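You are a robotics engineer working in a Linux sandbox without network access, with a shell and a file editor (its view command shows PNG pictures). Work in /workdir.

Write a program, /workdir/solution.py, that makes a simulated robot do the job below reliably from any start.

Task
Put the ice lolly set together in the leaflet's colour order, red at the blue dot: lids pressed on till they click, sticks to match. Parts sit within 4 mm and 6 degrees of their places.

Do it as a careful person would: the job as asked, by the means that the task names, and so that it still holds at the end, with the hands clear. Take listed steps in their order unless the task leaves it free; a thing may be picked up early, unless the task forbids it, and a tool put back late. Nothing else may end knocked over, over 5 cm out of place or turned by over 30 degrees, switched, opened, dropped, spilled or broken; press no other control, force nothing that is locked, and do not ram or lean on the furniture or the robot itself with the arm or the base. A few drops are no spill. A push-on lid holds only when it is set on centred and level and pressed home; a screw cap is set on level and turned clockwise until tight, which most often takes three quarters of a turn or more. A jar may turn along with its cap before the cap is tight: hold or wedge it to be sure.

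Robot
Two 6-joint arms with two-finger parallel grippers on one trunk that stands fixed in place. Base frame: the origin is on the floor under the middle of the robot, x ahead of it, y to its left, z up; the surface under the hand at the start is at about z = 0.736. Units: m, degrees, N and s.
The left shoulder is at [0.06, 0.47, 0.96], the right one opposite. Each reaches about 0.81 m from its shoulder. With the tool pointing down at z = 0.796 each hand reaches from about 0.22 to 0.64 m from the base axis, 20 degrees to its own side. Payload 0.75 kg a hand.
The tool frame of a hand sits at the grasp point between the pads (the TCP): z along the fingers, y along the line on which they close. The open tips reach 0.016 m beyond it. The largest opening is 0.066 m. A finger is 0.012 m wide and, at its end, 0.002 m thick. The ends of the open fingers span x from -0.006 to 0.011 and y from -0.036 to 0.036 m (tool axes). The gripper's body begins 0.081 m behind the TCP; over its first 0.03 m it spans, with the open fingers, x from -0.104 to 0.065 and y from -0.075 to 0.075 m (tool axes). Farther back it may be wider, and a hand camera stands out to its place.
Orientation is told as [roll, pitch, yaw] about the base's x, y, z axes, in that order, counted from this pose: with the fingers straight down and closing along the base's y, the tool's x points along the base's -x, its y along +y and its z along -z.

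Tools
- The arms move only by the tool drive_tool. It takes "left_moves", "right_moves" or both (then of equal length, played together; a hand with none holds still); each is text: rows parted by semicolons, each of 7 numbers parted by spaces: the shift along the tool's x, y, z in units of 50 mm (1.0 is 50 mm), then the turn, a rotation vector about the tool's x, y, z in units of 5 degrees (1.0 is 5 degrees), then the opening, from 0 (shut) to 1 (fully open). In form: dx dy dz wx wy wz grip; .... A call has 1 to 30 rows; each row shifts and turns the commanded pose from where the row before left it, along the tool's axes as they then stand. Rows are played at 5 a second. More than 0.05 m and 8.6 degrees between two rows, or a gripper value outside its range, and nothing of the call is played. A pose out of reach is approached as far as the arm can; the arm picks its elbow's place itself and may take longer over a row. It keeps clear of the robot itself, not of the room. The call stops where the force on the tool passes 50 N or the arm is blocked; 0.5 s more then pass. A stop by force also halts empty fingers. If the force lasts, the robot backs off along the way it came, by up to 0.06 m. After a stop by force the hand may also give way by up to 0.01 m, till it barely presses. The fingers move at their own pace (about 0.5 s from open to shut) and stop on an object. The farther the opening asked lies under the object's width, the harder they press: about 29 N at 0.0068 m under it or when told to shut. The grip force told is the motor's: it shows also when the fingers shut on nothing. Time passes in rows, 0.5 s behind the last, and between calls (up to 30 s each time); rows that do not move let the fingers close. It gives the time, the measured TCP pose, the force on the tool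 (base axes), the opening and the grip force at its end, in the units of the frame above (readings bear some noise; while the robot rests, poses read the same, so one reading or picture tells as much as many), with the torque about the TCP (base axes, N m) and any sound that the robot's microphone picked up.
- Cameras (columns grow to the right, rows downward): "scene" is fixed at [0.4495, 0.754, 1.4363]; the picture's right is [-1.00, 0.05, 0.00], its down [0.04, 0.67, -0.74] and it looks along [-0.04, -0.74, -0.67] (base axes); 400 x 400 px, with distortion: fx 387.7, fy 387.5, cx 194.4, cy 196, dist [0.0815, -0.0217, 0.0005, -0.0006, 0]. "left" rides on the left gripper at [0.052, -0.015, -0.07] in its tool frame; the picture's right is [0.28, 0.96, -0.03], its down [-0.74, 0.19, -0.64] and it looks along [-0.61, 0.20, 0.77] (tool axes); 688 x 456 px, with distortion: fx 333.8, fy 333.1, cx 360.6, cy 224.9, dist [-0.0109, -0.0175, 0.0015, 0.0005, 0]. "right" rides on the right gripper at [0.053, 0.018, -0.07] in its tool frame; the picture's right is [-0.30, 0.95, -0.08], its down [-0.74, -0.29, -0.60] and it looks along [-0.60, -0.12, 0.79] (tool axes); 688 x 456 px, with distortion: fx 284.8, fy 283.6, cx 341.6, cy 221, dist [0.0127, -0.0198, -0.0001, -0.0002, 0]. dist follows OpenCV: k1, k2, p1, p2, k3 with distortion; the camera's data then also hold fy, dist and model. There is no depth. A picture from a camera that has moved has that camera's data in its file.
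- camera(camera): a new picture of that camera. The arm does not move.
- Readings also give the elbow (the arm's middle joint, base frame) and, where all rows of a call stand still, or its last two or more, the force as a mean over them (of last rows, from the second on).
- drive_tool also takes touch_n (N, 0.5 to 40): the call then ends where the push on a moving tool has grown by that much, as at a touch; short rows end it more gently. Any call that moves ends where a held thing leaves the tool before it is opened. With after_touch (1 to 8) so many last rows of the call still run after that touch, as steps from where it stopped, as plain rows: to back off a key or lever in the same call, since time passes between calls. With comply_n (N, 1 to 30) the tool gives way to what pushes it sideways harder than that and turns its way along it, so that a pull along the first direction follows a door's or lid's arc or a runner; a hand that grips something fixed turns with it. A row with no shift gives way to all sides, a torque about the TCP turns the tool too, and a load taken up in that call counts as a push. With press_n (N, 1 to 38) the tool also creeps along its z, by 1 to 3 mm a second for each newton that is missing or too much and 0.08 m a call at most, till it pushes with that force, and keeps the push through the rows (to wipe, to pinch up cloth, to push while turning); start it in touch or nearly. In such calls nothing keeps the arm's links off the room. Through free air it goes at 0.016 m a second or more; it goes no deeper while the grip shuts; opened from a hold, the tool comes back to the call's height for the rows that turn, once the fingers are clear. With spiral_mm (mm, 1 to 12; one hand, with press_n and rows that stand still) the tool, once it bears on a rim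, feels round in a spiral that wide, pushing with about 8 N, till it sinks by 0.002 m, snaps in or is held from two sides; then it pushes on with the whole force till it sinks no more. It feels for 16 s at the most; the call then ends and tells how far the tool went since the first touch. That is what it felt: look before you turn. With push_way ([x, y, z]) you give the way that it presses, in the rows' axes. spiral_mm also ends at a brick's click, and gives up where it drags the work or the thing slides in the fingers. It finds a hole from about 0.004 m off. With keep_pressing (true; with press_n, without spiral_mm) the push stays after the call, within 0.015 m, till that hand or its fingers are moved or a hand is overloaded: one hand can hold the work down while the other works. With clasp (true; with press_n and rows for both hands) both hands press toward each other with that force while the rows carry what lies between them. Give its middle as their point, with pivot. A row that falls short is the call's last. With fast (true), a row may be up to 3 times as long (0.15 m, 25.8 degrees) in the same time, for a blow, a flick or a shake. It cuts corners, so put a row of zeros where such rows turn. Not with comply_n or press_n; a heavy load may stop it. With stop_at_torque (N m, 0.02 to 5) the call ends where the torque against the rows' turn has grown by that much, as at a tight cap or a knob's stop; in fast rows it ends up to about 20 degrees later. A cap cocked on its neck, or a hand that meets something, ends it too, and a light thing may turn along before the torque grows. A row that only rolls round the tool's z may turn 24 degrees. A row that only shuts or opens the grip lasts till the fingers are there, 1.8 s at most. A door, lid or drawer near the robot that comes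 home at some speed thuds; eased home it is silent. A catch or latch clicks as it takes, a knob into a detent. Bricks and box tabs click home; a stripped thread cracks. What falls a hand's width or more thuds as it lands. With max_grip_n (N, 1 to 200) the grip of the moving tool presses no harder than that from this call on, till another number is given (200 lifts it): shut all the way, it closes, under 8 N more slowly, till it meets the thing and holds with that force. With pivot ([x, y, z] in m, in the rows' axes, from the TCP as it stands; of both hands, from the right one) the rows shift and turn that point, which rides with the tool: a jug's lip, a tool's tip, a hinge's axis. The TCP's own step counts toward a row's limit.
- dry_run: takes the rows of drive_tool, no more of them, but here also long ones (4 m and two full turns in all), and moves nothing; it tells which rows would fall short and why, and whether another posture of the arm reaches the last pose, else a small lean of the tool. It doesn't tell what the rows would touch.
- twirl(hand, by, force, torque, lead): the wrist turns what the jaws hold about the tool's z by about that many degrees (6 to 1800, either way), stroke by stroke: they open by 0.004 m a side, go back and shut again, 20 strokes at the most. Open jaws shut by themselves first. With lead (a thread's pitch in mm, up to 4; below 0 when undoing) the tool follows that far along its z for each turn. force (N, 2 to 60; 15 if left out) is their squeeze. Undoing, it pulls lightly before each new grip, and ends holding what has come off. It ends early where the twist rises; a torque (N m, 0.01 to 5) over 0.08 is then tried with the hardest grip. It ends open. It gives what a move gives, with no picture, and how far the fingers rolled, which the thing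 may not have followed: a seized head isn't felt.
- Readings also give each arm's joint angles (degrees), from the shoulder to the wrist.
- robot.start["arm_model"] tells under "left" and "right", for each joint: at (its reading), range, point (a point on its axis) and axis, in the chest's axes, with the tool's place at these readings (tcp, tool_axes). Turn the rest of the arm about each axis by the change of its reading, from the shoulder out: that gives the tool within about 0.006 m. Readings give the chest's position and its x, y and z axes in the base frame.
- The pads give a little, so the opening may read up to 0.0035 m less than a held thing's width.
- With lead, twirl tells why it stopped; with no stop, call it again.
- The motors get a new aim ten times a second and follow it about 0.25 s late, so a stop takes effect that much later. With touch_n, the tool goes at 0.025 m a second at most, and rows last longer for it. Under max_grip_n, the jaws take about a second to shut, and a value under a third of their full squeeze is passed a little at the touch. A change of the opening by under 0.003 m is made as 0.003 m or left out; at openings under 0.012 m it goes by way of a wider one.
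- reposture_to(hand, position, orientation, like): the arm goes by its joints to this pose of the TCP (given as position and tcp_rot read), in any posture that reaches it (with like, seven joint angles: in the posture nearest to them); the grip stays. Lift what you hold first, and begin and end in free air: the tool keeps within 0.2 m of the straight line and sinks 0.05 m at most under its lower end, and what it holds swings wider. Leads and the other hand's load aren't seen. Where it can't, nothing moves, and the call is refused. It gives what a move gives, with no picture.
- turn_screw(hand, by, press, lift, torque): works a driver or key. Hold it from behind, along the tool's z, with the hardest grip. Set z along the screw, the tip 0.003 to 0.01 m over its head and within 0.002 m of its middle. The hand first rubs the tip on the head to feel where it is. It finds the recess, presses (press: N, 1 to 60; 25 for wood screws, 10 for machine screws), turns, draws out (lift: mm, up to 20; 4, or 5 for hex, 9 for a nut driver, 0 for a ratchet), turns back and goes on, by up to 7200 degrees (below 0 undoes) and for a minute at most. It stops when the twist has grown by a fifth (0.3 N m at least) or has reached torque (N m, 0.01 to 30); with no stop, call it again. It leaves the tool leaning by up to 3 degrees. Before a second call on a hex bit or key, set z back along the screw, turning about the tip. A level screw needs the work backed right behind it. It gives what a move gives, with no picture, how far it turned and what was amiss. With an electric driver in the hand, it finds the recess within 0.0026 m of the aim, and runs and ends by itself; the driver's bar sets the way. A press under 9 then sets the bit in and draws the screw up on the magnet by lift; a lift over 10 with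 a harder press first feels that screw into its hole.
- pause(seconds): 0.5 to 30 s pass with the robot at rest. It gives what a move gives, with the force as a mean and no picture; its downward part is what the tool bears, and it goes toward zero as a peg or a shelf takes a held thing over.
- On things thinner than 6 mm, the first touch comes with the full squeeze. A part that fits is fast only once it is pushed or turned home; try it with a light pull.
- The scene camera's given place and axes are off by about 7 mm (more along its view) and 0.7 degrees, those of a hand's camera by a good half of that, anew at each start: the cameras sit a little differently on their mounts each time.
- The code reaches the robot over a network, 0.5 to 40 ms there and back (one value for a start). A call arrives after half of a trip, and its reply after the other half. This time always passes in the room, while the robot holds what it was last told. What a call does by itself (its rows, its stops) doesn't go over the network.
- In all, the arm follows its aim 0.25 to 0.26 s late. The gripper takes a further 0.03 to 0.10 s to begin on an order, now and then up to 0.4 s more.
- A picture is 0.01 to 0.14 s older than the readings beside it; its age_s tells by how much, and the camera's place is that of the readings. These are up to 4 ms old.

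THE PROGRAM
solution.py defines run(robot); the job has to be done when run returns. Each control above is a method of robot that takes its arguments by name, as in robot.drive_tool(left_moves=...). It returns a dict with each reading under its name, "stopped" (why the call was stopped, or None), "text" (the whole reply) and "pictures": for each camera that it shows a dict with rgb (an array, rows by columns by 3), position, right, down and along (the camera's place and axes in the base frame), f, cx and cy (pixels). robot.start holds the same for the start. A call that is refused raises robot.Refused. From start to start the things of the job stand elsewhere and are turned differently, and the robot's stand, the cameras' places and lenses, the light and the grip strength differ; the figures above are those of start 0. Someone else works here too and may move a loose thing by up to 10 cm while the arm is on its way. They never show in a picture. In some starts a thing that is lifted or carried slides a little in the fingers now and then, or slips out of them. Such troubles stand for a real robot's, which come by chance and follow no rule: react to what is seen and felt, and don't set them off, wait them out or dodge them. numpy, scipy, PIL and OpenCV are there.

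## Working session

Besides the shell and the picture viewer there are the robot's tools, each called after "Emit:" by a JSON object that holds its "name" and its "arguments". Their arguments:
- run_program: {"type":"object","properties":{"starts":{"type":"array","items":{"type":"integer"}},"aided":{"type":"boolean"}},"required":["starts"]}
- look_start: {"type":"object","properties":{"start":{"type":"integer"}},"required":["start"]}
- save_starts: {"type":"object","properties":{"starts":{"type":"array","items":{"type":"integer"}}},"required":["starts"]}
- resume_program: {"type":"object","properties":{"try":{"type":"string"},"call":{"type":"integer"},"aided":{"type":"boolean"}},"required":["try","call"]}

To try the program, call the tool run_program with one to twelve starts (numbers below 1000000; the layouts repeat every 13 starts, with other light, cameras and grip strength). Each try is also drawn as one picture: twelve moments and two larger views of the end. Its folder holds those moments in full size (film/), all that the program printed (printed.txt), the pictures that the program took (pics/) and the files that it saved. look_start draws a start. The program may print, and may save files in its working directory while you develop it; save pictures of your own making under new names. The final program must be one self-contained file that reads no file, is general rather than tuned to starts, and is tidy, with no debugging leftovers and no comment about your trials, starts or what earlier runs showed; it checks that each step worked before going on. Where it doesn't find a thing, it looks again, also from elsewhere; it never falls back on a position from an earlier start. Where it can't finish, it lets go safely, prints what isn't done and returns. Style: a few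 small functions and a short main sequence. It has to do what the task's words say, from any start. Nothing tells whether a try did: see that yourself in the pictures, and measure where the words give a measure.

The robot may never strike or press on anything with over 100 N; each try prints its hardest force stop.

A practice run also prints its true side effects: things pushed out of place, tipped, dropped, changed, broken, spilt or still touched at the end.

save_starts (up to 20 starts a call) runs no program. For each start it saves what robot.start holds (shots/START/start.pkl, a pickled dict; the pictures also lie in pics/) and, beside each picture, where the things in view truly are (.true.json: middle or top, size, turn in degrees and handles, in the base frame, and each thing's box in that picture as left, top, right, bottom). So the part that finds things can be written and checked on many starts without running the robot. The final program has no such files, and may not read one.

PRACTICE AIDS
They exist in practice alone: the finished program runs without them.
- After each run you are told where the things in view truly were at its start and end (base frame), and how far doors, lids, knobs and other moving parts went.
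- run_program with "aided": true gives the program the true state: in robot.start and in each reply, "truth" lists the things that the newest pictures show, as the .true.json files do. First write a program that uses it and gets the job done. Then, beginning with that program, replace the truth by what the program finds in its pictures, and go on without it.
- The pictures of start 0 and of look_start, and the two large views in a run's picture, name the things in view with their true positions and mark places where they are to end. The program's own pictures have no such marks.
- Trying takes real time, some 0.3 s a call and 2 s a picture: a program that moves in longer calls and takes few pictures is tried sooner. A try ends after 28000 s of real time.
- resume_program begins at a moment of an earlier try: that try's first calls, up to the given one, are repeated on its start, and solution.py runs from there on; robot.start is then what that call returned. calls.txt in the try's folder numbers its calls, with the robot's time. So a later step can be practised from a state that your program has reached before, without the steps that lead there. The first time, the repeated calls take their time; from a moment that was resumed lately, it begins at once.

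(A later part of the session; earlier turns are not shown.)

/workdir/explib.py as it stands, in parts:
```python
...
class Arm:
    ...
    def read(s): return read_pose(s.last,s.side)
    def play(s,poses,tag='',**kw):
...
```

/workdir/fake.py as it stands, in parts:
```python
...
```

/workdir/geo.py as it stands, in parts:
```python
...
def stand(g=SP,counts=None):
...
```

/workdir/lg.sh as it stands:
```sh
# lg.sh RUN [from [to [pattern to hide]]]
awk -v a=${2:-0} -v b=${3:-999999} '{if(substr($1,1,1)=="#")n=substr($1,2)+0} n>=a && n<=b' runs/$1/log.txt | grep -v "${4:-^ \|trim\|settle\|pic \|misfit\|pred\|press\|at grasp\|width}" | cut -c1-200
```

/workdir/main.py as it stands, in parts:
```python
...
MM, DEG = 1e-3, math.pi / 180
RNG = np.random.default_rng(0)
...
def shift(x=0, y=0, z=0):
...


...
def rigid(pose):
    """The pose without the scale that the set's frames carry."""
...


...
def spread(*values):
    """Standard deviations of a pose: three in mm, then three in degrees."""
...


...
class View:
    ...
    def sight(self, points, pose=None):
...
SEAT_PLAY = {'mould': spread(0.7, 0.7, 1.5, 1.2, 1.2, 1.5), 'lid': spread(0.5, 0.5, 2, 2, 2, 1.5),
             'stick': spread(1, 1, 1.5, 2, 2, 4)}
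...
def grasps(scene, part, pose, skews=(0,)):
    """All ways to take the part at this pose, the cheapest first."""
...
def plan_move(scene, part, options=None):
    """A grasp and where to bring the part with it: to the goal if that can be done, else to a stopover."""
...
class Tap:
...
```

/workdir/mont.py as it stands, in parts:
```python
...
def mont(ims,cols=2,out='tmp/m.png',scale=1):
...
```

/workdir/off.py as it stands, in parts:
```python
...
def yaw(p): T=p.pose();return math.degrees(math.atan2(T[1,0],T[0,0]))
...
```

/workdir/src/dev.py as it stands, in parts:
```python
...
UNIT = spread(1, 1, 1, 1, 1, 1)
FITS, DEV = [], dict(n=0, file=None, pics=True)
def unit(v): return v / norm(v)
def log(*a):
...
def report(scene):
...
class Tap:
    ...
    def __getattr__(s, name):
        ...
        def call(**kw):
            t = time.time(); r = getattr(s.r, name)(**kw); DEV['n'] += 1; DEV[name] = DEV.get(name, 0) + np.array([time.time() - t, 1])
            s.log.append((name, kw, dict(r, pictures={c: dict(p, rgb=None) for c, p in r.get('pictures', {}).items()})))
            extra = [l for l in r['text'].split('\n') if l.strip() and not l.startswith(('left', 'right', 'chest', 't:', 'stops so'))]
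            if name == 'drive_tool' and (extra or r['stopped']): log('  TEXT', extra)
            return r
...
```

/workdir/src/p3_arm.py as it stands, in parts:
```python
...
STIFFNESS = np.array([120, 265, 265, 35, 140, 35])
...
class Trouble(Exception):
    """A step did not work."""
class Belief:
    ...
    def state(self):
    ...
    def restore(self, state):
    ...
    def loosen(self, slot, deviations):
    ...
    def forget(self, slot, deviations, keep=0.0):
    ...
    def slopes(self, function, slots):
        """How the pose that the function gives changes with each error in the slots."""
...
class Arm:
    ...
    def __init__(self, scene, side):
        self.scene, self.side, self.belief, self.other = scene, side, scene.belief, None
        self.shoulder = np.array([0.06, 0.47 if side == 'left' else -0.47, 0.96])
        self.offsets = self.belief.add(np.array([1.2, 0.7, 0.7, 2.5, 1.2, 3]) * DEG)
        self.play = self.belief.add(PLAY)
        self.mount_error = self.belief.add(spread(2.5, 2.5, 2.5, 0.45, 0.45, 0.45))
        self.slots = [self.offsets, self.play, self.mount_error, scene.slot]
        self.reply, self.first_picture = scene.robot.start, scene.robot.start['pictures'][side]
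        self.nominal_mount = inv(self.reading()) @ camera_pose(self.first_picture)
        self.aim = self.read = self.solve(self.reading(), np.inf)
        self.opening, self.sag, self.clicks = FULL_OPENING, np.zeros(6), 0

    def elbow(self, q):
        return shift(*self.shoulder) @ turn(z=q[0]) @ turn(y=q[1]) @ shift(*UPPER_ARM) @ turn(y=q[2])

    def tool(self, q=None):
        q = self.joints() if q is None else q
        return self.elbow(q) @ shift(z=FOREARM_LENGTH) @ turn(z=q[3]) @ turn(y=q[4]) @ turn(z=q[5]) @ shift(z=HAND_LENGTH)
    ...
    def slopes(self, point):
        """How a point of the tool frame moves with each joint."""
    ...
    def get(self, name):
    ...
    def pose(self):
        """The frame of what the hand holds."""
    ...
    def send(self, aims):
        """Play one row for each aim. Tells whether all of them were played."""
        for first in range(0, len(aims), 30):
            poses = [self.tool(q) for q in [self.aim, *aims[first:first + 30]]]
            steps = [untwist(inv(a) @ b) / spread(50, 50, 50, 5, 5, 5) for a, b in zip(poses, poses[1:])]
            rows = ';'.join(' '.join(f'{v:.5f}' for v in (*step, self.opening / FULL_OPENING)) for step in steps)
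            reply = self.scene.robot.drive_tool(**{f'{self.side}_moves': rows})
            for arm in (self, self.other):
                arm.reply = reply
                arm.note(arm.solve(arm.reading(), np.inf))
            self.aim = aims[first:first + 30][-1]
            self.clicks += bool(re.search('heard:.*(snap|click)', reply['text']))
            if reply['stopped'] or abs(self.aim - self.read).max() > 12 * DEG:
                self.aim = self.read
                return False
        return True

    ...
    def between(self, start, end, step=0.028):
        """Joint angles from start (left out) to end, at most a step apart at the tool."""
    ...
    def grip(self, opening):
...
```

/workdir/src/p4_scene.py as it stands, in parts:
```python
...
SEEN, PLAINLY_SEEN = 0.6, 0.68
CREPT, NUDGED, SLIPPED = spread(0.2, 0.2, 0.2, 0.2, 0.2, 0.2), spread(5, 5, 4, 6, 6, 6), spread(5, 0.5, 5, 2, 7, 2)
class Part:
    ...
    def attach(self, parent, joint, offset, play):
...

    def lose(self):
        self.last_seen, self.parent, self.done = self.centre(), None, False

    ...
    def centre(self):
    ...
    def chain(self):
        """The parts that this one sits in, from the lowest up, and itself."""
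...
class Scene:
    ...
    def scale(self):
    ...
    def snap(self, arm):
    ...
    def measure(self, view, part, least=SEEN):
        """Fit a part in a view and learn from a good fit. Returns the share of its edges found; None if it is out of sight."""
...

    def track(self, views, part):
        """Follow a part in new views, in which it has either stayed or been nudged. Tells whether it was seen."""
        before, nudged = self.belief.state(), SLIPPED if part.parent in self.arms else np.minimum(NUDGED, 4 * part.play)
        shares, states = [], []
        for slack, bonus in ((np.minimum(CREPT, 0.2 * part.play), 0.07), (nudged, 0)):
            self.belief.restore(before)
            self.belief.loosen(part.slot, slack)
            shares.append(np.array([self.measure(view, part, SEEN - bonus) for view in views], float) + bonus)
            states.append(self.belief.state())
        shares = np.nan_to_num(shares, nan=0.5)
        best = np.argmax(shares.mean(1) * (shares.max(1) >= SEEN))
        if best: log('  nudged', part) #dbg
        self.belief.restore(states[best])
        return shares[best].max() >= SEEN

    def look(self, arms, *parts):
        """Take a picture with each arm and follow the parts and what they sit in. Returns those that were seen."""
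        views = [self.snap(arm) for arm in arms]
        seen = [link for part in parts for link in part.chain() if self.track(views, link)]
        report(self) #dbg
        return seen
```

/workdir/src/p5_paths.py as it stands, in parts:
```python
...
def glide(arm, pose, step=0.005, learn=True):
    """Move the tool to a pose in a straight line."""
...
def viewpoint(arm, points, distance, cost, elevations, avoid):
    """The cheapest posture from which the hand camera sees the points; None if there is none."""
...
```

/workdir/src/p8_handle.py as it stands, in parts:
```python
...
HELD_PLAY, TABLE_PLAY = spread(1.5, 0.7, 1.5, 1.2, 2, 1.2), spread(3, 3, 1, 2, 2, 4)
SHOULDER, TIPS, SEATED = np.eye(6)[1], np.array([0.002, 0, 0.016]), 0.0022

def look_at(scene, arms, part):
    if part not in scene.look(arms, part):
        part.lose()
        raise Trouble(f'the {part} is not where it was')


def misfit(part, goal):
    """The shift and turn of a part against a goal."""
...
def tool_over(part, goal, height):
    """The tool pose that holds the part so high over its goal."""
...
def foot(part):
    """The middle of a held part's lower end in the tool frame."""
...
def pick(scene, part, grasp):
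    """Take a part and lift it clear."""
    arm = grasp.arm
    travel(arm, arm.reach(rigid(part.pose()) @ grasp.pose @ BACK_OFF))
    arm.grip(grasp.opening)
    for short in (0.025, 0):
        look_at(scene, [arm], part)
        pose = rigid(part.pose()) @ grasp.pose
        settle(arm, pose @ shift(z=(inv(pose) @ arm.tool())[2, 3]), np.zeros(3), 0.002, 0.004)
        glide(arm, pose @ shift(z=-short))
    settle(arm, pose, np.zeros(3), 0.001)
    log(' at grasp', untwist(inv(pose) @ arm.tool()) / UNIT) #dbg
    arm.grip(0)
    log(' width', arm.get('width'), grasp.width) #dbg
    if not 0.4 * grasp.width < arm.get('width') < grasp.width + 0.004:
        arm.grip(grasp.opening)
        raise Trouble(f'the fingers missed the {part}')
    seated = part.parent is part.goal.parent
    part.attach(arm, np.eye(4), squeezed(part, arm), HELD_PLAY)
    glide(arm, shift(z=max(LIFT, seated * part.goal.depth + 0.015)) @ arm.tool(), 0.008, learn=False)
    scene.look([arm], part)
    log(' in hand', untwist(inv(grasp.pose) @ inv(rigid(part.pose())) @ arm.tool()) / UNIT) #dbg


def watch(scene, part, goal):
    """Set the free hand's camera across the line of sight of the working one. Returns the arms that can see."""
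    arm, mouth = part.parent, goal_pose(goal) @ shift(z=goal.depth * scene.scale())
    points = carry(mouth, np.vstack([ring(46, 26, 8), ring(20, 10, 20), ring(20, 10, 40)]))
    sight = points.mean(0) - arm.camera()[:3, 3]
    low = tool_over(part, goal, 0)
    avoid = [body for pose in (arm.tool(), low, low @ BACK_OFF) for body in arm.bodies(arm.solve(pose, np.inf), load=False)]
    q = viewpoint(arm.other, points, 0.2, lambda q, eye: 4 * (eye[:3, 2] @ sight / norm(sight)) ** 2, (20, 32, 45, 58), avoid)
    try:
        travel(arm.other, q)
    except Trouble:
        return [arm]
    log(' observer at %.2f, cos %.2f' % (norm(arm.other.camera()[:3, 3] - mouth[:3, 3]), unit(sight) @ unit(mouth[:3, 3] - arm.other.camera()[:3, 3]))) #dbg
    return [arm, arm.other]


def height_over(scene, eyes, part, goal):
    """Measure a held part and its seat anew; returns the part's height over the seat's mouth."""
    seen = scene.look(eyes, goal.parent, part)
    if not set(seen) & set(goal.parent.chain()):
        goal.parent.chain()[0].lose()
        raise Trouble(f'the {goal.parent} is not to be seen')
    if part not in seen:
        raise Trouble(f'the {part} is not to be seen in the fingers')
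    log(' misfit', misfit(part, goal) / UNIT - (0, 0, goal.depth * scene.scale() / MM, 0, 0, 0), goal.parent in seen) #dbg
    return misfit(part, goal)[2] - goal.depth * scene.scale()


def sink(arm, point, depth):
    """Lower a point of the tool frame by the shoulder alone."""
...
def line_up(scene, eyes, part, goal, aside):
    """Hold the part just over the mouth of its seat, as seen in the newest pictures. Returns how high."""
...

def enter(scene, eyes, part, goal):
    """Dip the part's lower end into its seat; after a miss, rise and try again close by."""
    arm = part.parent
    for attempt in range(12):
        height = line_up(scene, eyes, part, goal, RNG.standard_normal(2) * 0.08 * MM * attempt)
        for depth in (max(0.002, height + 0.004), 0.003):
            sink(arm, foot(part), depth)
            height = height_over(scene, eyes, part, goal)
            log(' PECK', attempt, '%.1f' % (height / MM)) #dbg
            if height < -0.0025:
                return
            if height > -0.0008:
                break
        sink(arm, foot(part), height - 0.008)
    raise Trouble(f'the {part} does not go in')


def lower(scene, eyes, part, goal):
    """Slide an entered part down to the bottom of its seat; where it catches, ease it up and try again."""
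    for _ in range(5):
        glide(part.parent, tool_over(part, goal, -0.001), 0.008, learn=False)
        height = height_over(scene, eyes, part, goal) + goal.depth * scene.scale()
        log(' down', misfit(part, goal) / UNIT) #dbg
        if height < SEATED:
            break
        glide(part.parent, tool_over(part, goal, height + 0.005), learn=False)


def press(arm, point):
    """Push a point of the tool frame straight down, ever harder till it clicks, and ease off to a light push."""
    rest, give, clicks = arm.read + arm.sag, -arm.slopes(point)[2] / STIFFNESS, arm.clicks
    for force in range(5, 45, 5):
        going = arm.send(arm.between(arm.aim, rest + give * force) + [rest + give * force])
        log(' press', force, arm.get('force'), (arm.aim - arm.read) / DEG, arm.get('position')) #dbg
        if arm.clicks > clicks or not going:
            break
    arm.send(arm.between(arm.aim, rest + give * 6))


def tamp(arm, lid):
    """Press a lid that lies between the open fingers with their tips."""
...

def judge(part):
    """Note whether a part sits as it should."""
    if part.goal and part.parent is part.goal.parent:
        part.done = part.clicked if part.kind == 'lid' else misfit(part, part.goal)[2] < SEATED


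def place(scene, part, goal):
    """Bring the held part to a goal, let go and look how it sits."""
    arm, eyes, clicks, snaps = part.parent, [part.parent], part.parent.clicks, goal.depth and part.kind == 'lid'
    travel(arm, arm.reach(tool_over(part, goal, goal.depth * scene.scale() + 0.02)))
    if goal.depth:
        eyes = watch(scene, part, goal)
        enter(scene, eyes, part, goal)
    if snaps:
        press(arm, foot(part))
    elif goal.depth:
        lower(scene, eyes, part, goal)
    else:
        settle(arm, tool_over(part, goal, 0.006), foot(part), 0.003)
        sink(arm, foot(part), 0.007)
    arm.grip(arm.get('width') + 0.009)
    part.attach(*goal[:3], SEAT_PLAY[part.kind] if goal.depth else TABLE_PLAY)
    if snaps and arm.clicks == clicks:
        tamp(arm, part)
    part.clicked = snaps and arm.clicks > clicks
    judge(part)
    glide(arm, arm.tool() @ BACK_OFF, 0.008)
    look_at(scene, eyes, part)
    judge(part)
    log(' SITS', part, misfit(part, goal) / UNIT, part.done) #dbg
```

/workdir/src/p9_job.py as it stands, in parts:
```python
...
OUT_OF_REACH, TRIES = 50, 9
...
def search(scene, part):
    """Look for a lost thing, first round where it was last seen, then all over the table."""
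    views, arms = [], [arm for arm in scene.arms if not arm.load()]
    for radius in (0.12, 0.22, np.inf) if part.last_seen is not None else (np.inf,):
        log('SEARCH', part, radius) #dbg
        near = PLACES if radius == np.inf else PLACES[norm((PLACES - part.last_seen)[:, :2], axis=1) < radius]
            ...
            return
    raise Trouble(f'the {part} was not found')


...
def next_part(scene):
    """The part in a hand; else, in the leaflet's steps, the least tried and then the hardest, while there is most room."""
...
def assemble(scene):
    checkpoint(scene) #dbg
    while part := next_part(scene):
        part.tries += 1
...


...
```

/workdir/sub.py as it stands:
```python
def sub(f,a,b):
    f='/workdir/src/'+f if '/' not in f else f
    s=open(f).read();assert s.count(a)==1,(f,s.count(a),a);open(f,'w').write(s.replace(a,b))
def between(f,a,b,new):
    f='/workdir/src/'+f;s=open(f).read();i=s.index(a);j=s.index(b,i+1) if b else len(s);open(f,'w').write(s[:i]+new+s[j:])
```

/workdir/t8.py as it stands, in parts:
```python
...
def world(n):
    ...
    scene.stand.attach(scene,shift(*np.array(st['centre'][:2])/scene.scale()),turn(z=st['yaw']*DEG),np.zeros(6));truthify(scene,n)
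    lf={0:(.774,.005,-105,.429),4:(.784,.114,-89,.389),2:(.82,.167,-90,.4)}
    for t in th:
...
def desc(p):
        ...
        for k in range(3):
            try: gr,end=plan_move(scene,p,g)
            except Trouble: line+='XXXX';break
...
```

```bash
cd /workdir && for s in 105 107 109 110; do ls -l --time-style=+%T runs/016_start$s/{solution.py,log.txt,film.png} | awk '{printf "%s %s  ",$6,$7}'; echo; grep CHECKP runs/016_start$s/log.txt | tail -1; done; tail -3 runs/016_start109/calls.txt | cut -c1-150; tail -3 runs/016_start109/printed.txt; ls runs/016_start109 | grep -v '^o\|^ck'; sh lg.sh 016_start109 0 1250 '^ \|trim\|settle\|pic \|misfit\|pred\|press\|at grasp\|width\|CHECK\|in hand\|observer\|down\|nudged'
```

```text
00:00:00 runs/016_start105/film.png  08:59:36 runs/016_start105/log.txt  08:37:59 runs/016_start105/solution.py  
#703 CHECKPOINT cpu 89 [174.97 246.00] [978.68 457.00]
00:00:00 runs/016_start107/film.png  09:01:35 runs/016_start107/log.txt  08:38:02 runs/016_start107/solution.py  
#793 CHECKPOINT cpu 92 [195.03 266.00] [1089.34  527.00]
00:00:00 runs/016_start109/film.png  11:33:31 runs/016_start109/log.txt  08:38:04 runs/016_start109/solution.py  
#2179 CHECKPOINT cpu 729 [558.63 734.00] [9058.05 1445.00]
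00:00:00 runs/016_start110/film.png  09:05:52 runs/016_start110/log.txt  08:37:58 runs/016_start110/solution.py  
#967 CHECKPOINT cpu 116 [227.68 300.00] [1286.98  667.00]
2243 5318.1 s camera
2244 5324.0 s drive_tool
2245 5324.0 s camera
red stick: the white stand was not found
red stick: the white stand was not found
red stick: the white stand was not found
calls.txt
film
film.png
log.txt
pics
printed.txt
solution.py
#60 explore True 22 0.9898075849578136
#60  found wood holder on table [593.26  -3.23 766.96] [-0.00 -0.00  1.00]
#60  found white mould on table [375.63 121.41 789.86] [ 0.00 -0.00  1.00]
#60  found white mould on table [521.38  61.72 789.40] [ 0.00 -0.00  1.00]
#60  found white mould on table [420.60 263.62 788.59] [-0.00 -0.01  1.00]
#60  found white mould on table [525.29 189.45 788.75] [-0.00 -0.00  1.00]
#60  found red lid on table [ 546.30 -141.51  755.24] [ 0.00 -0.00  1.00]
#60  found yellow lid on table [ 708.38 -249.83  755.24] [ 0.00 -0.00  1.00]
#60  found green lid on table [ 293.95 -210.68  754.91] [-0.00  0.00  1.00]
#60  found blue lid on table [ 419.97 -306.10  755.10] [-0.00 -0.00  1.00]
#60  found red stick on wood holder [592.98 -27.37 806.67] [0.00 0.03 1.00]
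#60  found yellow stick on wood holder [589.65 -76.92 807.25] [0.00 0.03 1.00]
#60  found green stick on wood holder [599.14  71.21 805.75] [0.00 0.03 1.00]
#60  found blue stick on wood holder [593.02  22.36 806.52] [ 0.00 -0.03  1.00]
#60 MOVE white mould rs+36 white stand
#88  pre [ 0.74 -0.70 -0.53  0.24  0.10 -0.53]
#91  PECK 0 -4.4
#98  SITS white mould [ 0.70 -0.08  0.14  0.29  0.02 -0.01] True
#98 MOVE white mould ls+28 white stand
#120  pre [ 1.92 -1.70 -0.97 -0.20 -0.80  0.50]
#123  PECK 0 -5.5
#130  SITS white mould [ 0.10 -0.30 -0.08  0.14 -0.22  0.12] True
#130 MOVE white mould le+12 white stand
#155  pre [-0.16 -0.32  2.92 -0.53 -0.50 -0.84]
#158  PECK 0 -2.8
#165  SITS white mould [-0.04  0.05 -0.41 -0.29  0.12 -0.09] True
#165 MOVE white mould ls+12 white stand
#193  pre [ 0.13 -0.52  1.61 -0.35 -0.88 -0.12]
#196  PECK 0 -0.4
#211  pre [-0.21  0.51  0.08 -0.10 -1.05 -0.04]
#214  PECK 1 -1.0
#217  PECK 1 -1.0
#231  pre [ 0.51  1.17 -0.31 -0.40 -0.78  0.42]
#234  PECK 2 -6.5
#241  SITS white mould [-0.60  0.08 -0.13  0.05 -0.15  0.57] True
#241 MOVE yellow lid re+36 white mould
#272  pre [ 0.01 -0.37  1.90  0.28  0.74  0.62]
#275  PECK 0 -1.8
#278  PECK 0 -2.9
#283   TEXT ['heard: snap']
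#288  SITS yellow lid [0.01 0.13 0.42 0.81 0.05 0.19] True
#288 MOVE blue lid rs+12 white mould
#314  pre [-0.93  1.13 -3.50 -0.37  1.10  0.02]
#317  PECK 0 -3.0
#321   TEXT ['heard: snap']
#326  SITS blue lid [-0.20  0.15  1.12  0.20  0.16  0.58] True
#326 MOVE red lid rs+4 white mould
#361  pre [ 0.55 -0.16  1.68  0.47  0.11  0.18]
#364  PECK 0 -4.3
#369   TEXT ['heard: snap']
#374  SITS red lid [-0.38  0.40 -0.10 -0.27  0.17  0.56] True
#374 MOVE green lid rs-4 white mould
#425  pre [-0.22  0.51  2.39 -0.29 -0.74 -0.58]
#428  PECK 0 2.4
#455  pre [-0.83  0.51  2.73  0.13 -0.18 -0.52]
#458  PECK 1 2.2
#470  pre [-0.47  0.06  2.31 -0.21 -0.29 -0.17]
#473  PECK 2 2.2
#486  pre [-0.51  0.05  2.47 -0.36 -0.45 -0.25]
#489  PECK 3 2.1
#512  pre [-0.76  1.12  2.09 -0.13 -0.19 -0.45]
#515  PECK 4 1.8
#538  pre [-0.56 -0.03  2.03 -0.11 -0.35  0.12]
#541  PECK 5 1.7
#557  pre [-0.84  0.16  1.80 -0.29 -0.34  0.49]
#560  PECK 6 1.9
#571  pre [-1.18  0.03  2.66 -0.09 -0.18  0.49]
#574  PECK 7 2.0
#608  pre [ 1.28 -1.10  2.14 -0.64 -0.80  0.26]
#611  PECK 8 1.8
#659  pre [-0.62 -0.44 -5.18  3.01 -1.00  0.47]
#660   TEXT ['heard: snap']
#662  PECK 9 0.5
#740  pre [ 0.91  0.93  0.76 -0.78 -0.57 -0.08]
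#743  PECK 10 0.7
#782  pre [-1.27  0.73  1.14 -0.02 -0.51  0.62]
#785  PECK 11 0.5
#786 TROUBLE the green lid does not go in
#850   TEXT ['stopped in row 1 (right hand): the force on the tool passed its limit at 50 N (the readings are from after the stop); the commanded pose is now the measured one']
#850 TROUBLE the right arm is not where it should be
#859 TROUBLE there is no way to bring the green lid to its place
#866 SEARCH green lid 0.12
#886  gone white stand
#886 SEARCH green lid 0.22
#906 SEARCH green lid inf
#946 TROUBLE the green lid was not found
#948 SEARCH white stand 0.12
#957   TEXT ['heard: thud, thud']
#965  gone blue stick
#965  gone green stick
#965  gone yellow stick
#965  gone red stick
#965 SEARCH white stand 0.22
#983  found red stick on wood holder [584.86  33.08 808.15] [-0.00  0.06  1.00]
#983  found yellow stick on wood holder [572.20 -11.67 807.79] [-0.06  0.07  1.00]
#983  found blue stick on wood holder [592.19  82.85 807.76] [-0.00 -0.05  1.00]
#983 SEARCH white stand inf
#1022 TROUBLE the white stand was not found
#1026 SEARCH white stand 0.12
#1041 SEARCH white stand 0.22
#1060 SEARCH white stand inf
#1095 TROUBLE the white stand was not found
#1098 SEARCH white stand 0.12
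#1115 SEARCH white stand 0.22
#1134 SEARCH white stand inf
#1177 TROUBLE the white stand was not found
#1182 SEARCH white stand 0.12
#1199 SEARCH white stand 0.22
#1219 SEARCH white stand inf
```

```bash
cd /workdir && sh lg.sh 016_start109 374 431 'settle' | cut -c1-170 | awk '!/trim/ || ++c%4==0'; ls runs/016_start109/o03[89]* runs/016_start109/o04[012]* | xargs -n1 basename | tr '\n' ' '
```

```text
#374   pic 373 r stand:0.94/0/275 stand:0.94/0/274 mould:- mould:- lid:0.93/3/286 lid:0.93/0/290
#374   pic 374 l stand:0.90/0/262 stand:0.90/0/261 mould:- mould:- lid:0.94/9/255 lid:0.94/10/256
#374  SITS red lid [-0.38  0.40 -0.10 -0.27  0.17  0.56] True
#374 CHECKPOINT cpu 51 [103.37 139.00] [531.88 235.00]
#374 MOVE green lid rs-4 white mould
#378   pic 378 r lid:0.96/3/276 lid:0.96/1/276
#381   pic 381 r lid:0.99/1/280 lid:0.99/0/279
#385  at grasp [ 0.28 -0.32  0.04 -0.09  0.13  0.12]
#386  width 0.0329 0.03359805375443956
#388   pic 388 r lid:0.96/0/248 lid:0.96/0/250
#388  in hand [ 0.08  0.11  0.42  0.14  0.10 -0.15]
#392  observer at 0.26, cos -0.05
#394   nudged white mould
#394   pic 393 r stand:0.96/0/83 stand:0.96/0/83 mould:- mould:- lid:0.89/0/259 lid:0.89/0/246
#394   pic 394 l stand:0.95/0/246 stand:0.95/0/245 mould:0.56/6/66 mould:0.82/3/82 lid:0.67/1/218 lid:0.67/1/220
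#394  misfit [-2.52  1.01 21.00  0.40 -0.80 -0.12] True
#398   pic 397 r stand:1.00/1/74 stand:1.00/0/69 mould:- mould:- lid:0.88/0/243 lid:0.87/0/238
#398   pic 398 l stand:0.94/1/204 stand:0.94/1/206 mould:- mould:- lid:0.80/0/191 lid:0.80/0/191
#398  misfit [-1.00 -1.68  4.11 -0.23 -0.32 -0.40] False
#401    trim [ 0.13 -1.28 -2.72] 0.92
#405    trim [-0.33 -1.35 -2.77] 0.83
#410   pic 409 r stand:0.97/0/76 stand:0.97/0/75 mould:- mould:- lid:0.88/0/247 lid:0.88/0/244
#410   pic 410 l stand:0.94/2/205 stand:0.94/1/206 mould:- mould:- lid:0.90/1/190 lid:0.90/1/190
#410  misfit [-0.73  1.14  2.52 -0.18 -0.29 -0.59] False
#410    trim [-1.06 -0.87 -2.51] 0.82
#414    trim [-0.68 -0.00 -2.81] 0.60
#418    trim [-0.68 -0.00 -2.81] 0.60
#421   pic 420 r stand:0.96/1/74 stand:0.96/0/74 mould:- mould:- lid:0.88/0/246 lid:0.88/0/245
#421   pic 421 l stand:0.93/3/207 stand:0.94/1/209 mould:- mould:- lid:0.90/2/187 lid:0.90/2/186
#421  misfit [-0.25  1.01  2.52 -0.27 -0.68 -0.54] False
#423    trim [-0.60 -0.19 -2.58] 0.38
#425   pic 424 r stand:0.97/0/75 stand:0.97/0/74 mould:- mould:- lid:0.88/0/246 lid:0.88/0/245
#425   pic 425 l stand:0.93/1/207 stand:0.94/1/209 mould:- mould:- lid:0.91/0/186 lid:0.91/0/187
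#425  misfit [-0.22  0.51  2.39 -0.29 -0.74 -0.58] False
#425  pre [-0.22  0.51  2.39 -0.29 -0.74 -0.58]
#428   pic 427 r stand:0.96/0/75 stand:0.96/0/75 mould:- mould:- lid:0.89/0/246 lid:0.88/0/243
#428   pic 428 l stand:0.94/0/207 stand:0.94/2/210 mould:- mould:- lid:0.90/1/186 lid:0.91/1/186
#428  misfit [-0.90  0.62  2.38 -0.26 -0.71 -0.55] False
#428  PECK 0 2.4
#431   pic 430 r stand:0.97/0/75 stand:0.97/0/75 mould:- mould:- lid:0.89/0/247 lid:0.89/0/243
#431   pic 431 l stand:0.94/0/209 stand:0.93/0/210 mould:- mould:- lid:0.87/0/186 lid:0.87/0/186
#431  misfit [-0.81  0.91  2.73 -0.25 -0.77 -0.57] False
o0381.jpg o0388.jpg o0393.jpg o0394.jpg o0397.jpg o0398.jpg o0409.jpg o0410.jpg o0420.jpg o0421.jpg o0424.jpg o0425.jpg o0427.jpg o0428.jpg 
```

```bash
cd /workdir && python3 -c "
import cv2
from mont import mont
a=[cv2.imread('runs/016_start109/o%04d.jpg'%n) for n in (393,394)]
mont(a,2)"
```

```text
(no output)
```

View /workdir/tmp/m.png

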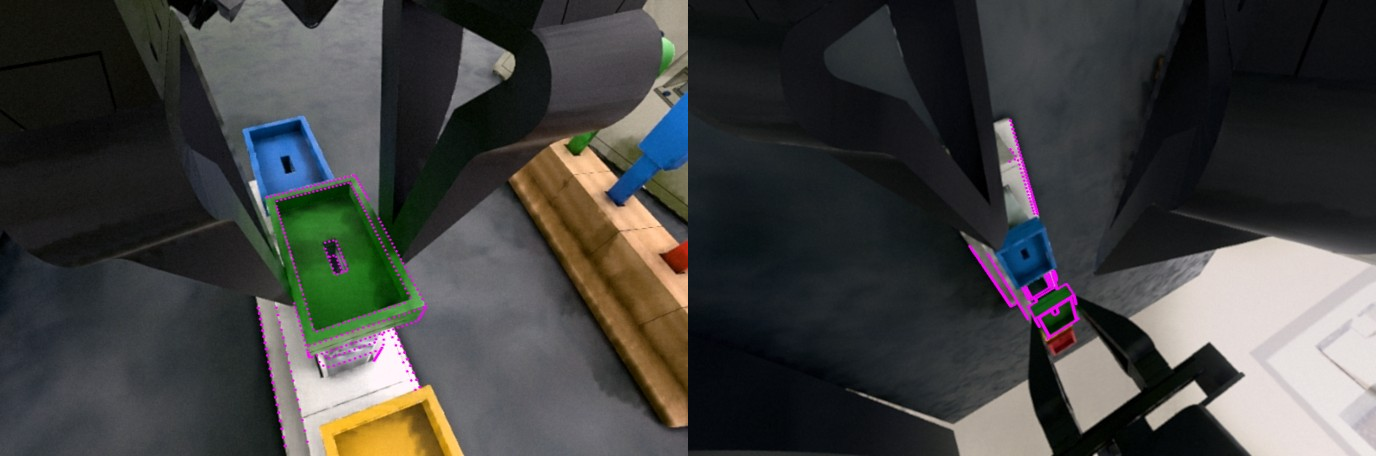

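```bash
cd /workdir
for s in 105 110; do grep -B4 'TROUBLE' runs/016_start$s/log.txt | grep -v 'trim\|settle\|^--\|CHECK' | sed 's/stand:[^ ]* //g;s/mould:[^ ]* //g' | cut -c1-150; done; grep 'nudged white stand\|MOVE\|TAMP' runs/016_start107/log.txt
```

```text
#666  PECK 0 -4.7
#669   nudged white stand
#669   pic 668 r lid:0.95/3/176 lid:0.95/0/176 stick:- stick:-
#669   pic 669 l lid:0.97/18/238 lid:0.97/7/237 stick:- stick:-
#669 TROUBLE the yellow stick is not to be seen in the fingers
#285  SITS yellow lid [-0.06 -0.12  0.90  0.13 -0.24 -0.37] True
#285 MOVE blue lid rs+4 white mould
#289   pic 289 r lid:0.00/1/286 lid:0.00/0/286
#289 TROUBLE the blue lid is not where it was
#543  misfit [ 0.07 -0.27 -4.33 -0.41 -0.87  0.89] True
#543  PECK 0 -4.3
#546   pic 545 l lid:0.99/7/187 lid:0.99/0/183 stick:- stick:-
#546   pic 546 r lid:0.91/0/235 lid:0.91/2/235 stick:- stick:-
#546 TROUBLE the red stick is not to be seen in the fingers
#648  PECK 0 -6.6
#651   nudged blue lid
#651   pic 650 l lid:0.43/9/165 lid:1.00/2/157 stick:- stick:-
#651   pic 651 r lid:0.88/90/221 lid:0.93/2/222 stick:- stick:-
#651 TROUBLE the blue stick is not to be seen in the fingers
#673  PECK 0 -4.3
#676   nudged blue lid
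#676   pic 675 l lid:0.43/11/168 lid:0.98/1/158 stick:- stick:-
#676   pic 676 r lid:0.90/30/226 lid:0.92/1/228 stick:- stick:-
#676 TROUBLE the blue stick is not to be seen in the fingers
#714  PECK 0 -3.3
#717   nudged blue lid
#717   pic 716 l lid:0.41/3/165 lid:0.99/1/161 stick:- stick:-
#717   pic 717 r lid:0.91/33/221 lid:0.95/3/220 stick:- stick:-
#717 TROUBLE the blue stick is not to be seen in the fingers
#755  misfit [ 0.37  0.12 -2.86  0.17 -1.39  0.43] True
#755  PECK 0 -2.9
#758   pic 757 l lid:0.96/8/145 lid:0.96/0/149 stick:- stick:-
#758   pic 758 r lid:0.75/0/218 lid:0.72/5/219 stick:- stick:-
#758 TROUBLE the green stick is not to be seen in the fingers
#909  misfit [-0.02  0.01 -6.52 -0.12 -0.20  0.93] True
#909  PECK 4 -6.5
#912   pic 911 l lid:0.96/5/149 lid:0.96/0/147 stick:- stick:-
#912   pic 912 r lid:0.86/0/199 lid:0.86/0/200 stick:- stick:-
#912 TROUBLE the green stick is not to be seen in the fingers
#937  misfit [ 0.38  0.30 -4.50  0.98 -1.66 -0.28] True
#937  PECK 0 -4.5
#940   pic 939 l lid:0.96/9/147 lid:0.96/0/146 stick:- stick:-
#940   pic 940 r lid:0.49/0/202 lid:0.53/3/202 stick:- stick:-
#940 TROUBLE the green stick is not to be seen in the fingers
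#61 MOVE white mould ls+44 white stand
#81   nudged white stand
#121 MOVE white mould ls+36 white stand
#190 MOVE white mould ls+12 white stand
#249 MOVE white mould ls-4 white stand
#282 MOVE red lid rs+4 white mould
#344 MOVE yellow lid rs+4 white mould
#399 MOVE green lid rs+4 white mould
#438 MOVE blue lid rs+4 white mould
#527   nudged white stand
#537 MOVE red stick rs+44 red lid
#589   nudged white stand
#593 MOVE blue stick rs+36 blue lid
#635 MOVE green stick le+28 green lid
#697   nudged white stand
#701   nudged white stand
#705   nudged white stand
#709   nudged white stand
#713 MOVE yellow stick rs+20 yellow lid
```

```bash
cd /workdir && sh lg.sh 016_start107 660 713 'settle\|trim' | sed 's/mould:[^ ]* //g' | cut -c1-140 | tail -42; sh lg.sh 016_start107 438 537 | cut -c1-100
```

```text
#673   pic 672 l stand:- stand:- lid:1.00/0/180 lid:1.00/0/180 stick:0.98/5/141 stick:0.98/0/143
#673   pic 673 r stand:0.80/0/200 stand:0.80/0/202 lid:0.80/0/259 lid:0.80/1/259 stick:0.98/1/105 stick:0.98/0/105
#673  misfit [-2.92 -0.70  9.83 -0.76 -0.16 -0.95] True
#678   pic 677 l stand:- stand:- lid:1.00/0/182 lid:1.00/0/183 stick:0.95/2/142 stick:0.95/0/139
#678   pic 678 r stand:0.80/0/201 stand:0.79/0/201 lid:0.80/0/260 lid:0.80/1/260 stick:0.99/0/107 stick:0.98/3/107
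#678  misfit [-1.20 -1.05  7.04 -0.88 -0.38 -1.59] True
#687  pre [ 2.43  0.10  0.16 -0.65 -1.78 -1.08]
#690   pic 689 l stand:0.91/1/40 stand:0.88/0/41 lid:1.00/30/233 lid:0.99/0/236 stick:0.97/0/125 stick:0.97/0/125
#690   pic 690 r stand:0.80/0/203 stand:0.79/1/202 lid:0.85/24/262 lid:0.83/3/261 stick:0.98/1/106 stick:0.98/1/106
#690  misfit [ 0.58  0.40 -7.24 -0.29 -3.69 -1.08] True
#690  PECK 1 -7.2
#693   nudged green lid
#693   pic 692 l stand:0.78/1/118 stand:0.78/2/122 lid:0.20/9/244 lid:0.94/6/244 stick:- stick:-
#693   pic 693 r stand:0.78/17/202 stand:0.78/2/197 lid:0.47/4/231 lid:0.78/2/239 stick:0.95/0/67 stick:0.95/0/67
#693  misfit [ -4.19  -1.08 -57.22  -1.17   4.58  -0.53] True
#693  down [-4.19 -1.08  6.94 -1.17  4.58 -0.53]
#697   nudged white stand
#697   nudged green lid
#697   pic 696 l stand:0.32/16/102 stand:0.73/8/101 lid:0.71/47/243 lid:0.94/2/242 stick:- stick:-
#697   pic 697 r stand:0.15/4/201 stand:0.77/5/202 lid:0.80/14/229 lid:0.87/13/223 stick:0.95/2/64 stick:0.95/0/64
#697  misfit [  0.19  -0.14 -59.59  -0.47  -0.65   0.30] True
#697  down [ 0.19 -0.14  4.57 -0.47 -0.65  0.30]
#701   nudged white stand
#701   pic 700 l stand:0.80/14/107 stand:0.73/6/100 lid:0.94/18/241 lid:0.93/0/241 stick:- stick:-
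#701   pic 701 r stand:0.31/12/200 stand:0.78/2/175 lid:0.95/1/234 lid:0.95/1/240 stick:0.93/1/67 stick:0.95/0/66
#701  misfit [ -1.49  -0.80 -58.51  -0.82   1.22  -0.09] True
#701  down [-1.49 -0.80  5.65 -0.82  1.22 -0.09]
#705   nudged white stand
#705   pic 704 l stand:0.71/26/99 stand:0.72/7/100 lid:0.93/28/242 lid:0.94/1/242 stick:- stick:-
#705   pic 705 r stand:0.10/18/193 stand:0.78/4/194 lid:0.91/9/242 lid:0.90/25/233 stick:0.95/2/67 stick:0.95/0/67
#705  misfit [  0.18  -1.43 -58.03  -1.58  -0.01   0.30] True
#705  down [ 0.18 -1.43  6.13 -1.58 -0.01  0.30]
#709   nudged white stand
#709   pic 708 l stand:0.63/14/119 stand:0.72/2/119 lid:0.95/6/214 lid:0.94/0/212 stick:- stick:-
#709   pic 709 r stand:0.55/20/192 stand:0.77/7/187 lid:0.92/5/231 lid:0.92/7/231 stick:0.95/0/60 stick:0.95/0/58
#709  misfit [ -0.36   0.70 -63.36   0.24   0.59  -0.72] True
#709  down [-0.36  0.70  0.80  0.24  0.59 -0.72]
#713   pic 712 l stand:0.88/2/121 stand:0.86/3/121 lid:0.97/5/233 lid:0.97/1/233 stick:0.99/2/84 stick:0.99/0/84
#713   pic 713 r stand:0.77/1/185 stand:0.76/7/186 lid:0.95/3/231 lid:0.95/19/231 stick:0.98/0/75 stick:0.98/1/76
#713  SITS green stick [-0.37 -1.14  0.43 -0.74  0.36 -2.22] True
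#713 CHECKPOINT cpu 80 [177.85 241.00] [950.73 472.00]
#713 MOVE yellow stick rs+20 yellow lid
#438  SITS green lid [-0.14  0.10  0.19 -0.50  0.04  0.43] True
#438 CHECKPOINT cpu 53 [113.49 155.00] [607.86 283.00]
#438 MOVE blue lid rs+4 white mould
#452  in hand [ 0.33  0.15  0.41  0.09  0.36 -0.14]
#455  observer at 0.27, cos 0.03
#457   nudged white mould
#474  pre [-0.75  0.07  0.10 -0.15  0.72  1.27]
#477  PECK 0 -0.1
#524  pre [-1.30  0.76 -0.44  0.21  1.00  0.03]
#527   nudged white stand
#527  PECK 1 -3.1
#532   TEXT ['heard: snap']
#537  SITS blue lid [-0.05 -0.25  0.21  1.61  0.75 -0.30] True
#537 CHECKPOINT cpu 59 [130.79 180.00] [731.03 357.00]
#537 MOVE red stick rs+44 red lid
```

```bash
cd /workdir && cat > e1.py <<'E'
from sub import *
sub('p3_arm.py','''            self.clicks += bool(re.search('heard:.*(snap|click)', reply['text']))
''','')
sub('p3_arm.py','''                self.aim = self.read
                return False
        return True
''','''                self.aim = self.read
            if re.search('heard:.*(snap|click)', reply['text']):
                self.clicks += 1
                return False
            if self.aim is self.read:
                return False
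        return True
''')
sub('p3_arm.py','Tells whether all of them were played.','Tells whether that went without a stop or a click.')
sub('p3_arm.py',"self.aim = aims[first:first + 30][-1]\n","self.aim = aims[first:first + 30][-1].copy()\n")
between('p4_scene.py','    def track(',None,'''    def track(self, views, part):
        """Follow a part in new views, in which it has either stayed or been nudged.

        Tells whether it was found; None if it would be out of sight.
        """
        before, shares, states = self.belief.state(), [], []
        for nudged, bonus in ((False, 0.07), (True, 0)):
            self.belief.restore(before)
            part.doubt(nudged)
            shares.append(np.array([self.measure(view, part, SEEN - bonus) for view in views], float) + bonus)
            states.append(self.belief.state())
        hidden, shares = np.isnan(shares[0]).all(), np.nan_to_num(shares, nan=0.5)
        best = np.argmax(shares.mean(1) * (shares.max(1) >= SEEN))
        if best: log('  nudged', part) #dbg
        self.belief.restore(states[best])
        return True if shares[best].max() >= SEEN else None if hidden else False

    def look(self, arms, *parts):
        """Take a picture with each arm and follow the parts and what they sit in."""
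        views = [self.snap(arm) for arm in arms]
        seen = {link: self.track(views, link) for part in parts for link in part.chain()}
        report(self) #dbg
        return seen
''')
sub('p4_scene.py',"    def lose(self):",'''    def doubt(self, nudged):
        """Allow for a creep or a nudge since the last look. A seated part stays within its play."""
        if isinstance(self.parent, Part):
            self.belief.forget(self.slot, self.play, 0 if nudged else 0.98)
        elif nudged:
            self.belief.loosen(self.slot, SLIPPED if isinstance(self.parent, Arm) else np.minimum(NUDGED, 4 * self.play))
        else:
            self.belief.loosen(self.slot, np.minimum(CREPT, 0.2 * self.play))

    def lose(self):''')
sub('p8_handle.py',"    if part not in scene.look(arms, part):","    if scene.look(arms, part)[part] is False:")
sub('p8_handle.py',"    if not set(seen) & set(goal.parent.chain()):","    if not any(seen[link] for link in goal.parent.chain()):")
sub('p8_handle.py',"    if part not in seen:","    if seen[part] is False:")
sub('p8_handle.py',"        arm.grip(grasp.opening)\n        raise","        arm.grip(grasp.opening)\n        part.lose()\n        raise")
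between('p8_handle.py','def enter(','def press(','''def enter(scene, eyes, part, goal):
    """Dip the part's lower end into its seat, after a miss again close by. Returns the tool pose that seats it."""
    arm = part.parent
    for attempt in range(8):
        height = line_up(scene, eyes, part, goal, RNG.standard_normal(2) * 0.12 * MM * attempt)
        seated = tool_over(part, goal, 0)
        for depth in (max(0.002, height + 0.004), 0.003):
            sink(arm, foot(part), depth)
            height = height_over(scene, eyes, part, goal)
            log(' PECK', attempt, '%.1f' % (height / MM)) #dbg
            if height < -0.0025:
                return seated
            if height > -0.0008:
                break
        sink(arm, foot(part), height - 0.008)
    raise Trouble(f'the {part} does not go in')


def slide_in(scene, eyes, part, goal):
    """Bring a mould or stick down to the bottom of its seat. A mould that catches is eased up and lowered again."""
    arm, seated = part.parent, enter(scene, eyes, part, goal)
    for attempt in range(5):
        glide(arm, shift(z=0.007) @ seated, 0.008, learn=attempt > 0)
        sink(arm, foot(part), misfit(part, goal)[2] + MM * (part.kind == 'mould'))
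        log(' down', misfit(part, goal) / UNIT) #dbg
        if part.kind == 'stick' or height_over(scene, eyes, part, goal) + goal.depth * scene.scale() < SEATED:
            return


def snap_on(scene, eyes, lid, goal):
    """Set a lid into its mould and press it home. A click on the way means that it is home already."""
    arm, clicks = lid.parent, lid.parent.clicks
    try:
        enter(scene, eyes, lid, goal)
        press(arm, foot(lid))
    except Trouble:
        if arm.clicks == clicks:
            raise


''')
sub('p8_handle.py',"    rest, give, clicks = arm.read + arm.sag, -arm.slopes(point)[2] / STIFFNESS, arm.clicks\n","    rest, give = arm.read + arm.sag, -arm.slopes(point)[2] / STIFFNESS\n")
sub('p8_handle.py',"        if arm.clicks > clicks or not going:","        if not going:")
sub('p8_handle.py','''        enter(scene, eyes, part, goal)
    if snaps:
        press(arm, foot(part))
    elif goal.depth:
        lower(scene, eyes, part, goal)
    else:''','''        (snap_on if snaps else slide_in)(scene, eyes, part, goal)
    else:''')
sub('p8_handle.py','''    log(' SITS', part, misfit(part, goal) / UNIT, part.done) #dbg
''','''    log(' SITS', part, misfit(part, goal) / UNIT, part.done) #dbg
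    judge(part)
''')
sub('p8_handle.py',"    look_at(scene, eyes, part)\n    judge(part)\n","    look_at(scene, eyes, part)\n")
sub('p8_handle.py',"    judge(part)\n    glide(arm","    part.done = part.clicked\n    glide(arm")
sub('p8_handle.py',"else misfit(part, part.goal)[2] < SEATED\n","else misfit(part, part.goal)[2] < SEATED\n        if part.done:\n            part.attach(part.parent, part.joint, part.offset, HOME_PLAY[part.kind])\n")
sub('p8_handle.py',"SHOULDER, TIPS,","HOME_PLAY = {'mould': spread(0.7, 0.7, 0.3, 1.2, 1.2, 1.5), 'lid': spread(0.4, 0.4, 0.5, 0.6, 0.6, 1), 'stick': SEAT_PLAY['stick']}\nSHOULDER, TIPS,")
sub('p8_handle.py',"    q = viewpoint(arm.other, points, 0.2, lambda q, eye: 4 * (eye[:3, 2] @ sight / norm(sight)) ** 2, (20, 32, 45, 58), avoid)\n",
"    shunned = np.array([sight / norm(sight), mouth[:3, 0]])\n    q = viewpoint(arm.other, points, 0.2, lambda q, eye: (shunned @ eye[:3, 2]) ** 2 @ (4, 2), (20, 32, 45, 58), avoid)\n")
sub('p9_job.py',"    raise Trouble(f'the {part} was not found')","    part.tries += 5\n    raise Trouble(f'the {part} was not found')")
sub('p9_job.py',"    while part := next_part(scene):","    while scene.stand.tries < TRIES and (part := next_part(scene)):")
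sub('dev.py',"            t = time.time(); r =","            if DEV['pics'] and time.time() - T0 > DEV.get('limit', 3000): log('TIME LIMIT'); print('DEV TIME LIMIT'); raise KeyboardInterrupt\n            t = time.time(); r =")
sub('dev.py',"def unit(v)","T0 = time.time()\ndef unit(v)")
E
python3 e1.py
python3 - <<'E'
s=open('/workdir/t8.py').read()
s=s.replace("try: gr,end=plan_move(scene,p,g)","try: p.goal=g;gr,end=plan_move(scene,p)")
s=s.replace("2:(.82,.167,-90,.4)}","2:(.82,.167,-90,.4),5:(.766,.055,-83,.41),6:(.76,.161,-88,.41)}")
open('/workdir/t8.py','w').write(s)
E
(python3 t8.py 0 1 2 3 4 5 > tmp/a.txt 2>&1 & sleep 2; python3 t8.py 6 7 8 9 10 11 12 > tmp/b.txt 2>&1; wait; cat tmp/a.txt tmp/b.txt)
```

```text
0: w:ls+12(0) w:ls+4(0) w:ls+4(0) w:ls+4(0) r:rs+52(3) y:le+12(5) b:rs+28(1) g:rs+12(0) g:le+44(3) y:le+28(2) b:ls+20(1) r:le+4(1)  14s
1: w:ls+52(4) w:ls+28(1) w:ls+12(0) w:ls+4(0) b:rs+20(1) g:rs-4(0) y:rs-4(0) r:rs-4(0) b:re+28(2) r:re+20(1) y:re+12(1) g:re+12(1)  12s
2: w:ls+4(0) w:le+4(0) w:le+4(0) w:le+4(0) r:rs+44(3) b:rs+4(0) g:rs+4(0) y:re+12>rs+28(inf) y:le+44(3) r:le+36(2) g:le+28(1) b:le+60>H>le+28(inf)  16s
3: w:ls+44(3) w:ls+36(1) w:ls+36(1) w:ls+28(1) r:rs+4(0) y:rs+4(0) b:rs+4(0) g:rs+4(0) r:rs-52(6) b:rs+36(2) g:le+28(2) y:rs+20(2)  11s
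4: w:ls+12(0) w:ls+12(0) w:ls-4(0) w:XXXX(inf) r:rs+44(3) y:rs+28(1) b:rs+4(1) g:rs+4(0) y:le+36(2) b:ls+28(2) r:le+20(1) g:le+12(1)  11s
5: w:ls+28(2) w:rs+36(1) w:le+20(1) w:ls+4(0) y:re+36(3) b:rs+12(0) r:rs+12(0) g:rs+4(0) r:re+52(4) b:le+52(3) y:re+36(2) g:le+36(2)  11s
6: w:le+4(0) w:ls+4(0) w:ls+4(0) w:ls+4(0) y:re+36(3) g:rs+4(0) b:rs-4(0) r:rs+4>ls+12(inf) y:ls+44(3) r:ls+28(2) b:ls+12(1) g:ls+4(1)  17s
7: w:ls+12(0) w:ls+4(0) w:ls+4(0) w:ls+4(0) r:re+44(3) g:re+28(2) y:rs+12>ls+4(inf) b:rs+4>ls+12(inf) r:le+44(4) b:ls+28(2) y:ls+20(1) g:ls+12(1)  19s
8: w:ls+12(0) w:ls+4(0) w:ls+4(0) w:ls+4(0) y:re+36(3) r:re+20(4) g:rs+20(1) b:rs+12(1) y:re+44(3) r:le+36(2) g:le+28(2) b:le+52>H>ls+44(inf)  11s
9: w:ls+28(1) w:ls+12(0) w:ls+4(0) w:ls+4(0) g:rs+36(2) y:rs+20(1) r:rs+4(0) b:re+12>ls+4(inf) r:le+44(3) b:le+44(3) y:rs+28(2) g:le+20(1)  15s
10: w:ls+52(5) w:ls+28(1) w:ls+12(0) w:ls+4(0) y:re+20(2) g:rs+28(1) r:rs+12(1) b:rs+4(0) g:re+60(4) b:ls+52(4) r:le+44(3) y:re+36(2)  12s
11: w:ls+28(5) w:le+20(1) w:ls+4(0) w:ls+4(0) b:re+36(3) y:re+36(3) r:ls+12(0) g:rs+12>ls+4(inf) y:le-60(3) b:le+36(2) r:ls+20(1) g:le+4(1)  16s
12: w:ls+20(0) w:ls+4(0) w:ls+4(0) w:ls+4(0) y:re+20(2) b:re+20(2) g:rs+12(1) r:rs+4(0) y:le+36(2) r:le+28(2) b:ls+20(2) g:le+4(1)  14s
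```

```bash
cd /workdir && cat > t14.py <<'E'
from t8 import *
scene=world(4)
for p in scene.parts: print(p,p.centre()*1000,round(yaw(p)))
m=max(scene.moulds,key=lambda m:m.centre()[0])
for o in scene.moulds:
    if o is not m:o.parent=None
print(scene.scale())
for sk in (-55,-45,-35,-25,-15,0,15,25,35,45,55):
    G=grasps(scene,m,rigid(m.pose()),(sk,));print(sk,[(desc(g),round(g.cost,1),round(g.width*1e3)) for g in G[:5]])
lf=scene.leaflet;scene.leaflet=lf[0],shift(1)@lf[1]
print('no leaflet',[(desc(g),round(g.cost,1)) for g in grasps(scene,m,rigid(m.pose()))[:8]])
scene.leaflet=lf
for s in scene.sticks.values(): s.parent=None
print('no sticks',[(desc(g),round(g.cost,1)) for g in grasps(scene,m,rigid(m.pose()))[:8]])
E
python3 t14.py; python3 -c "
import cv2
from mont import mont
a=cv2.imread('shots/4/pics/000_scene.png');a=cv2.resize(a[100:350,0:330],None,fx=2.5,fy=2.5,interpolation=cv2.INTER_CUBIC);cv2.imwrite('tmp/m.png',a)"
```

```text
white stand [377.00  64.00 757.82] -89
wood holder [561.00  93.00 750.37] -99
white mould [662.00  74.00 773.21] -87
white mould [492.00 346.00 773.21] 164
white mould [628.00 296.00 773.21] -168
white mould [538.00 260.00 773.21] -157
red lid [ 451.00 -197.00  739.44] -111
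yellow lid [ 568.00 -176.00  739.44] 98
green lid [ 581.00 -296.00  739.44] 41
blue lid [510.00 -92.00 739.44] 111
red stick [542.00  73.00 792.38] 77
yellow stick [550.00  19.00 792.38] -99
green stick [575.00 166.00 792.38] -99
blue stick [564.00 117.00 792.38] 81
0.9931506849315068
-55 []
-45 []
-35 []
-25 []
-15 []
0 []
15 []
25 []
35 []
45 []
55 []
no leaflet []
no sticks []
```

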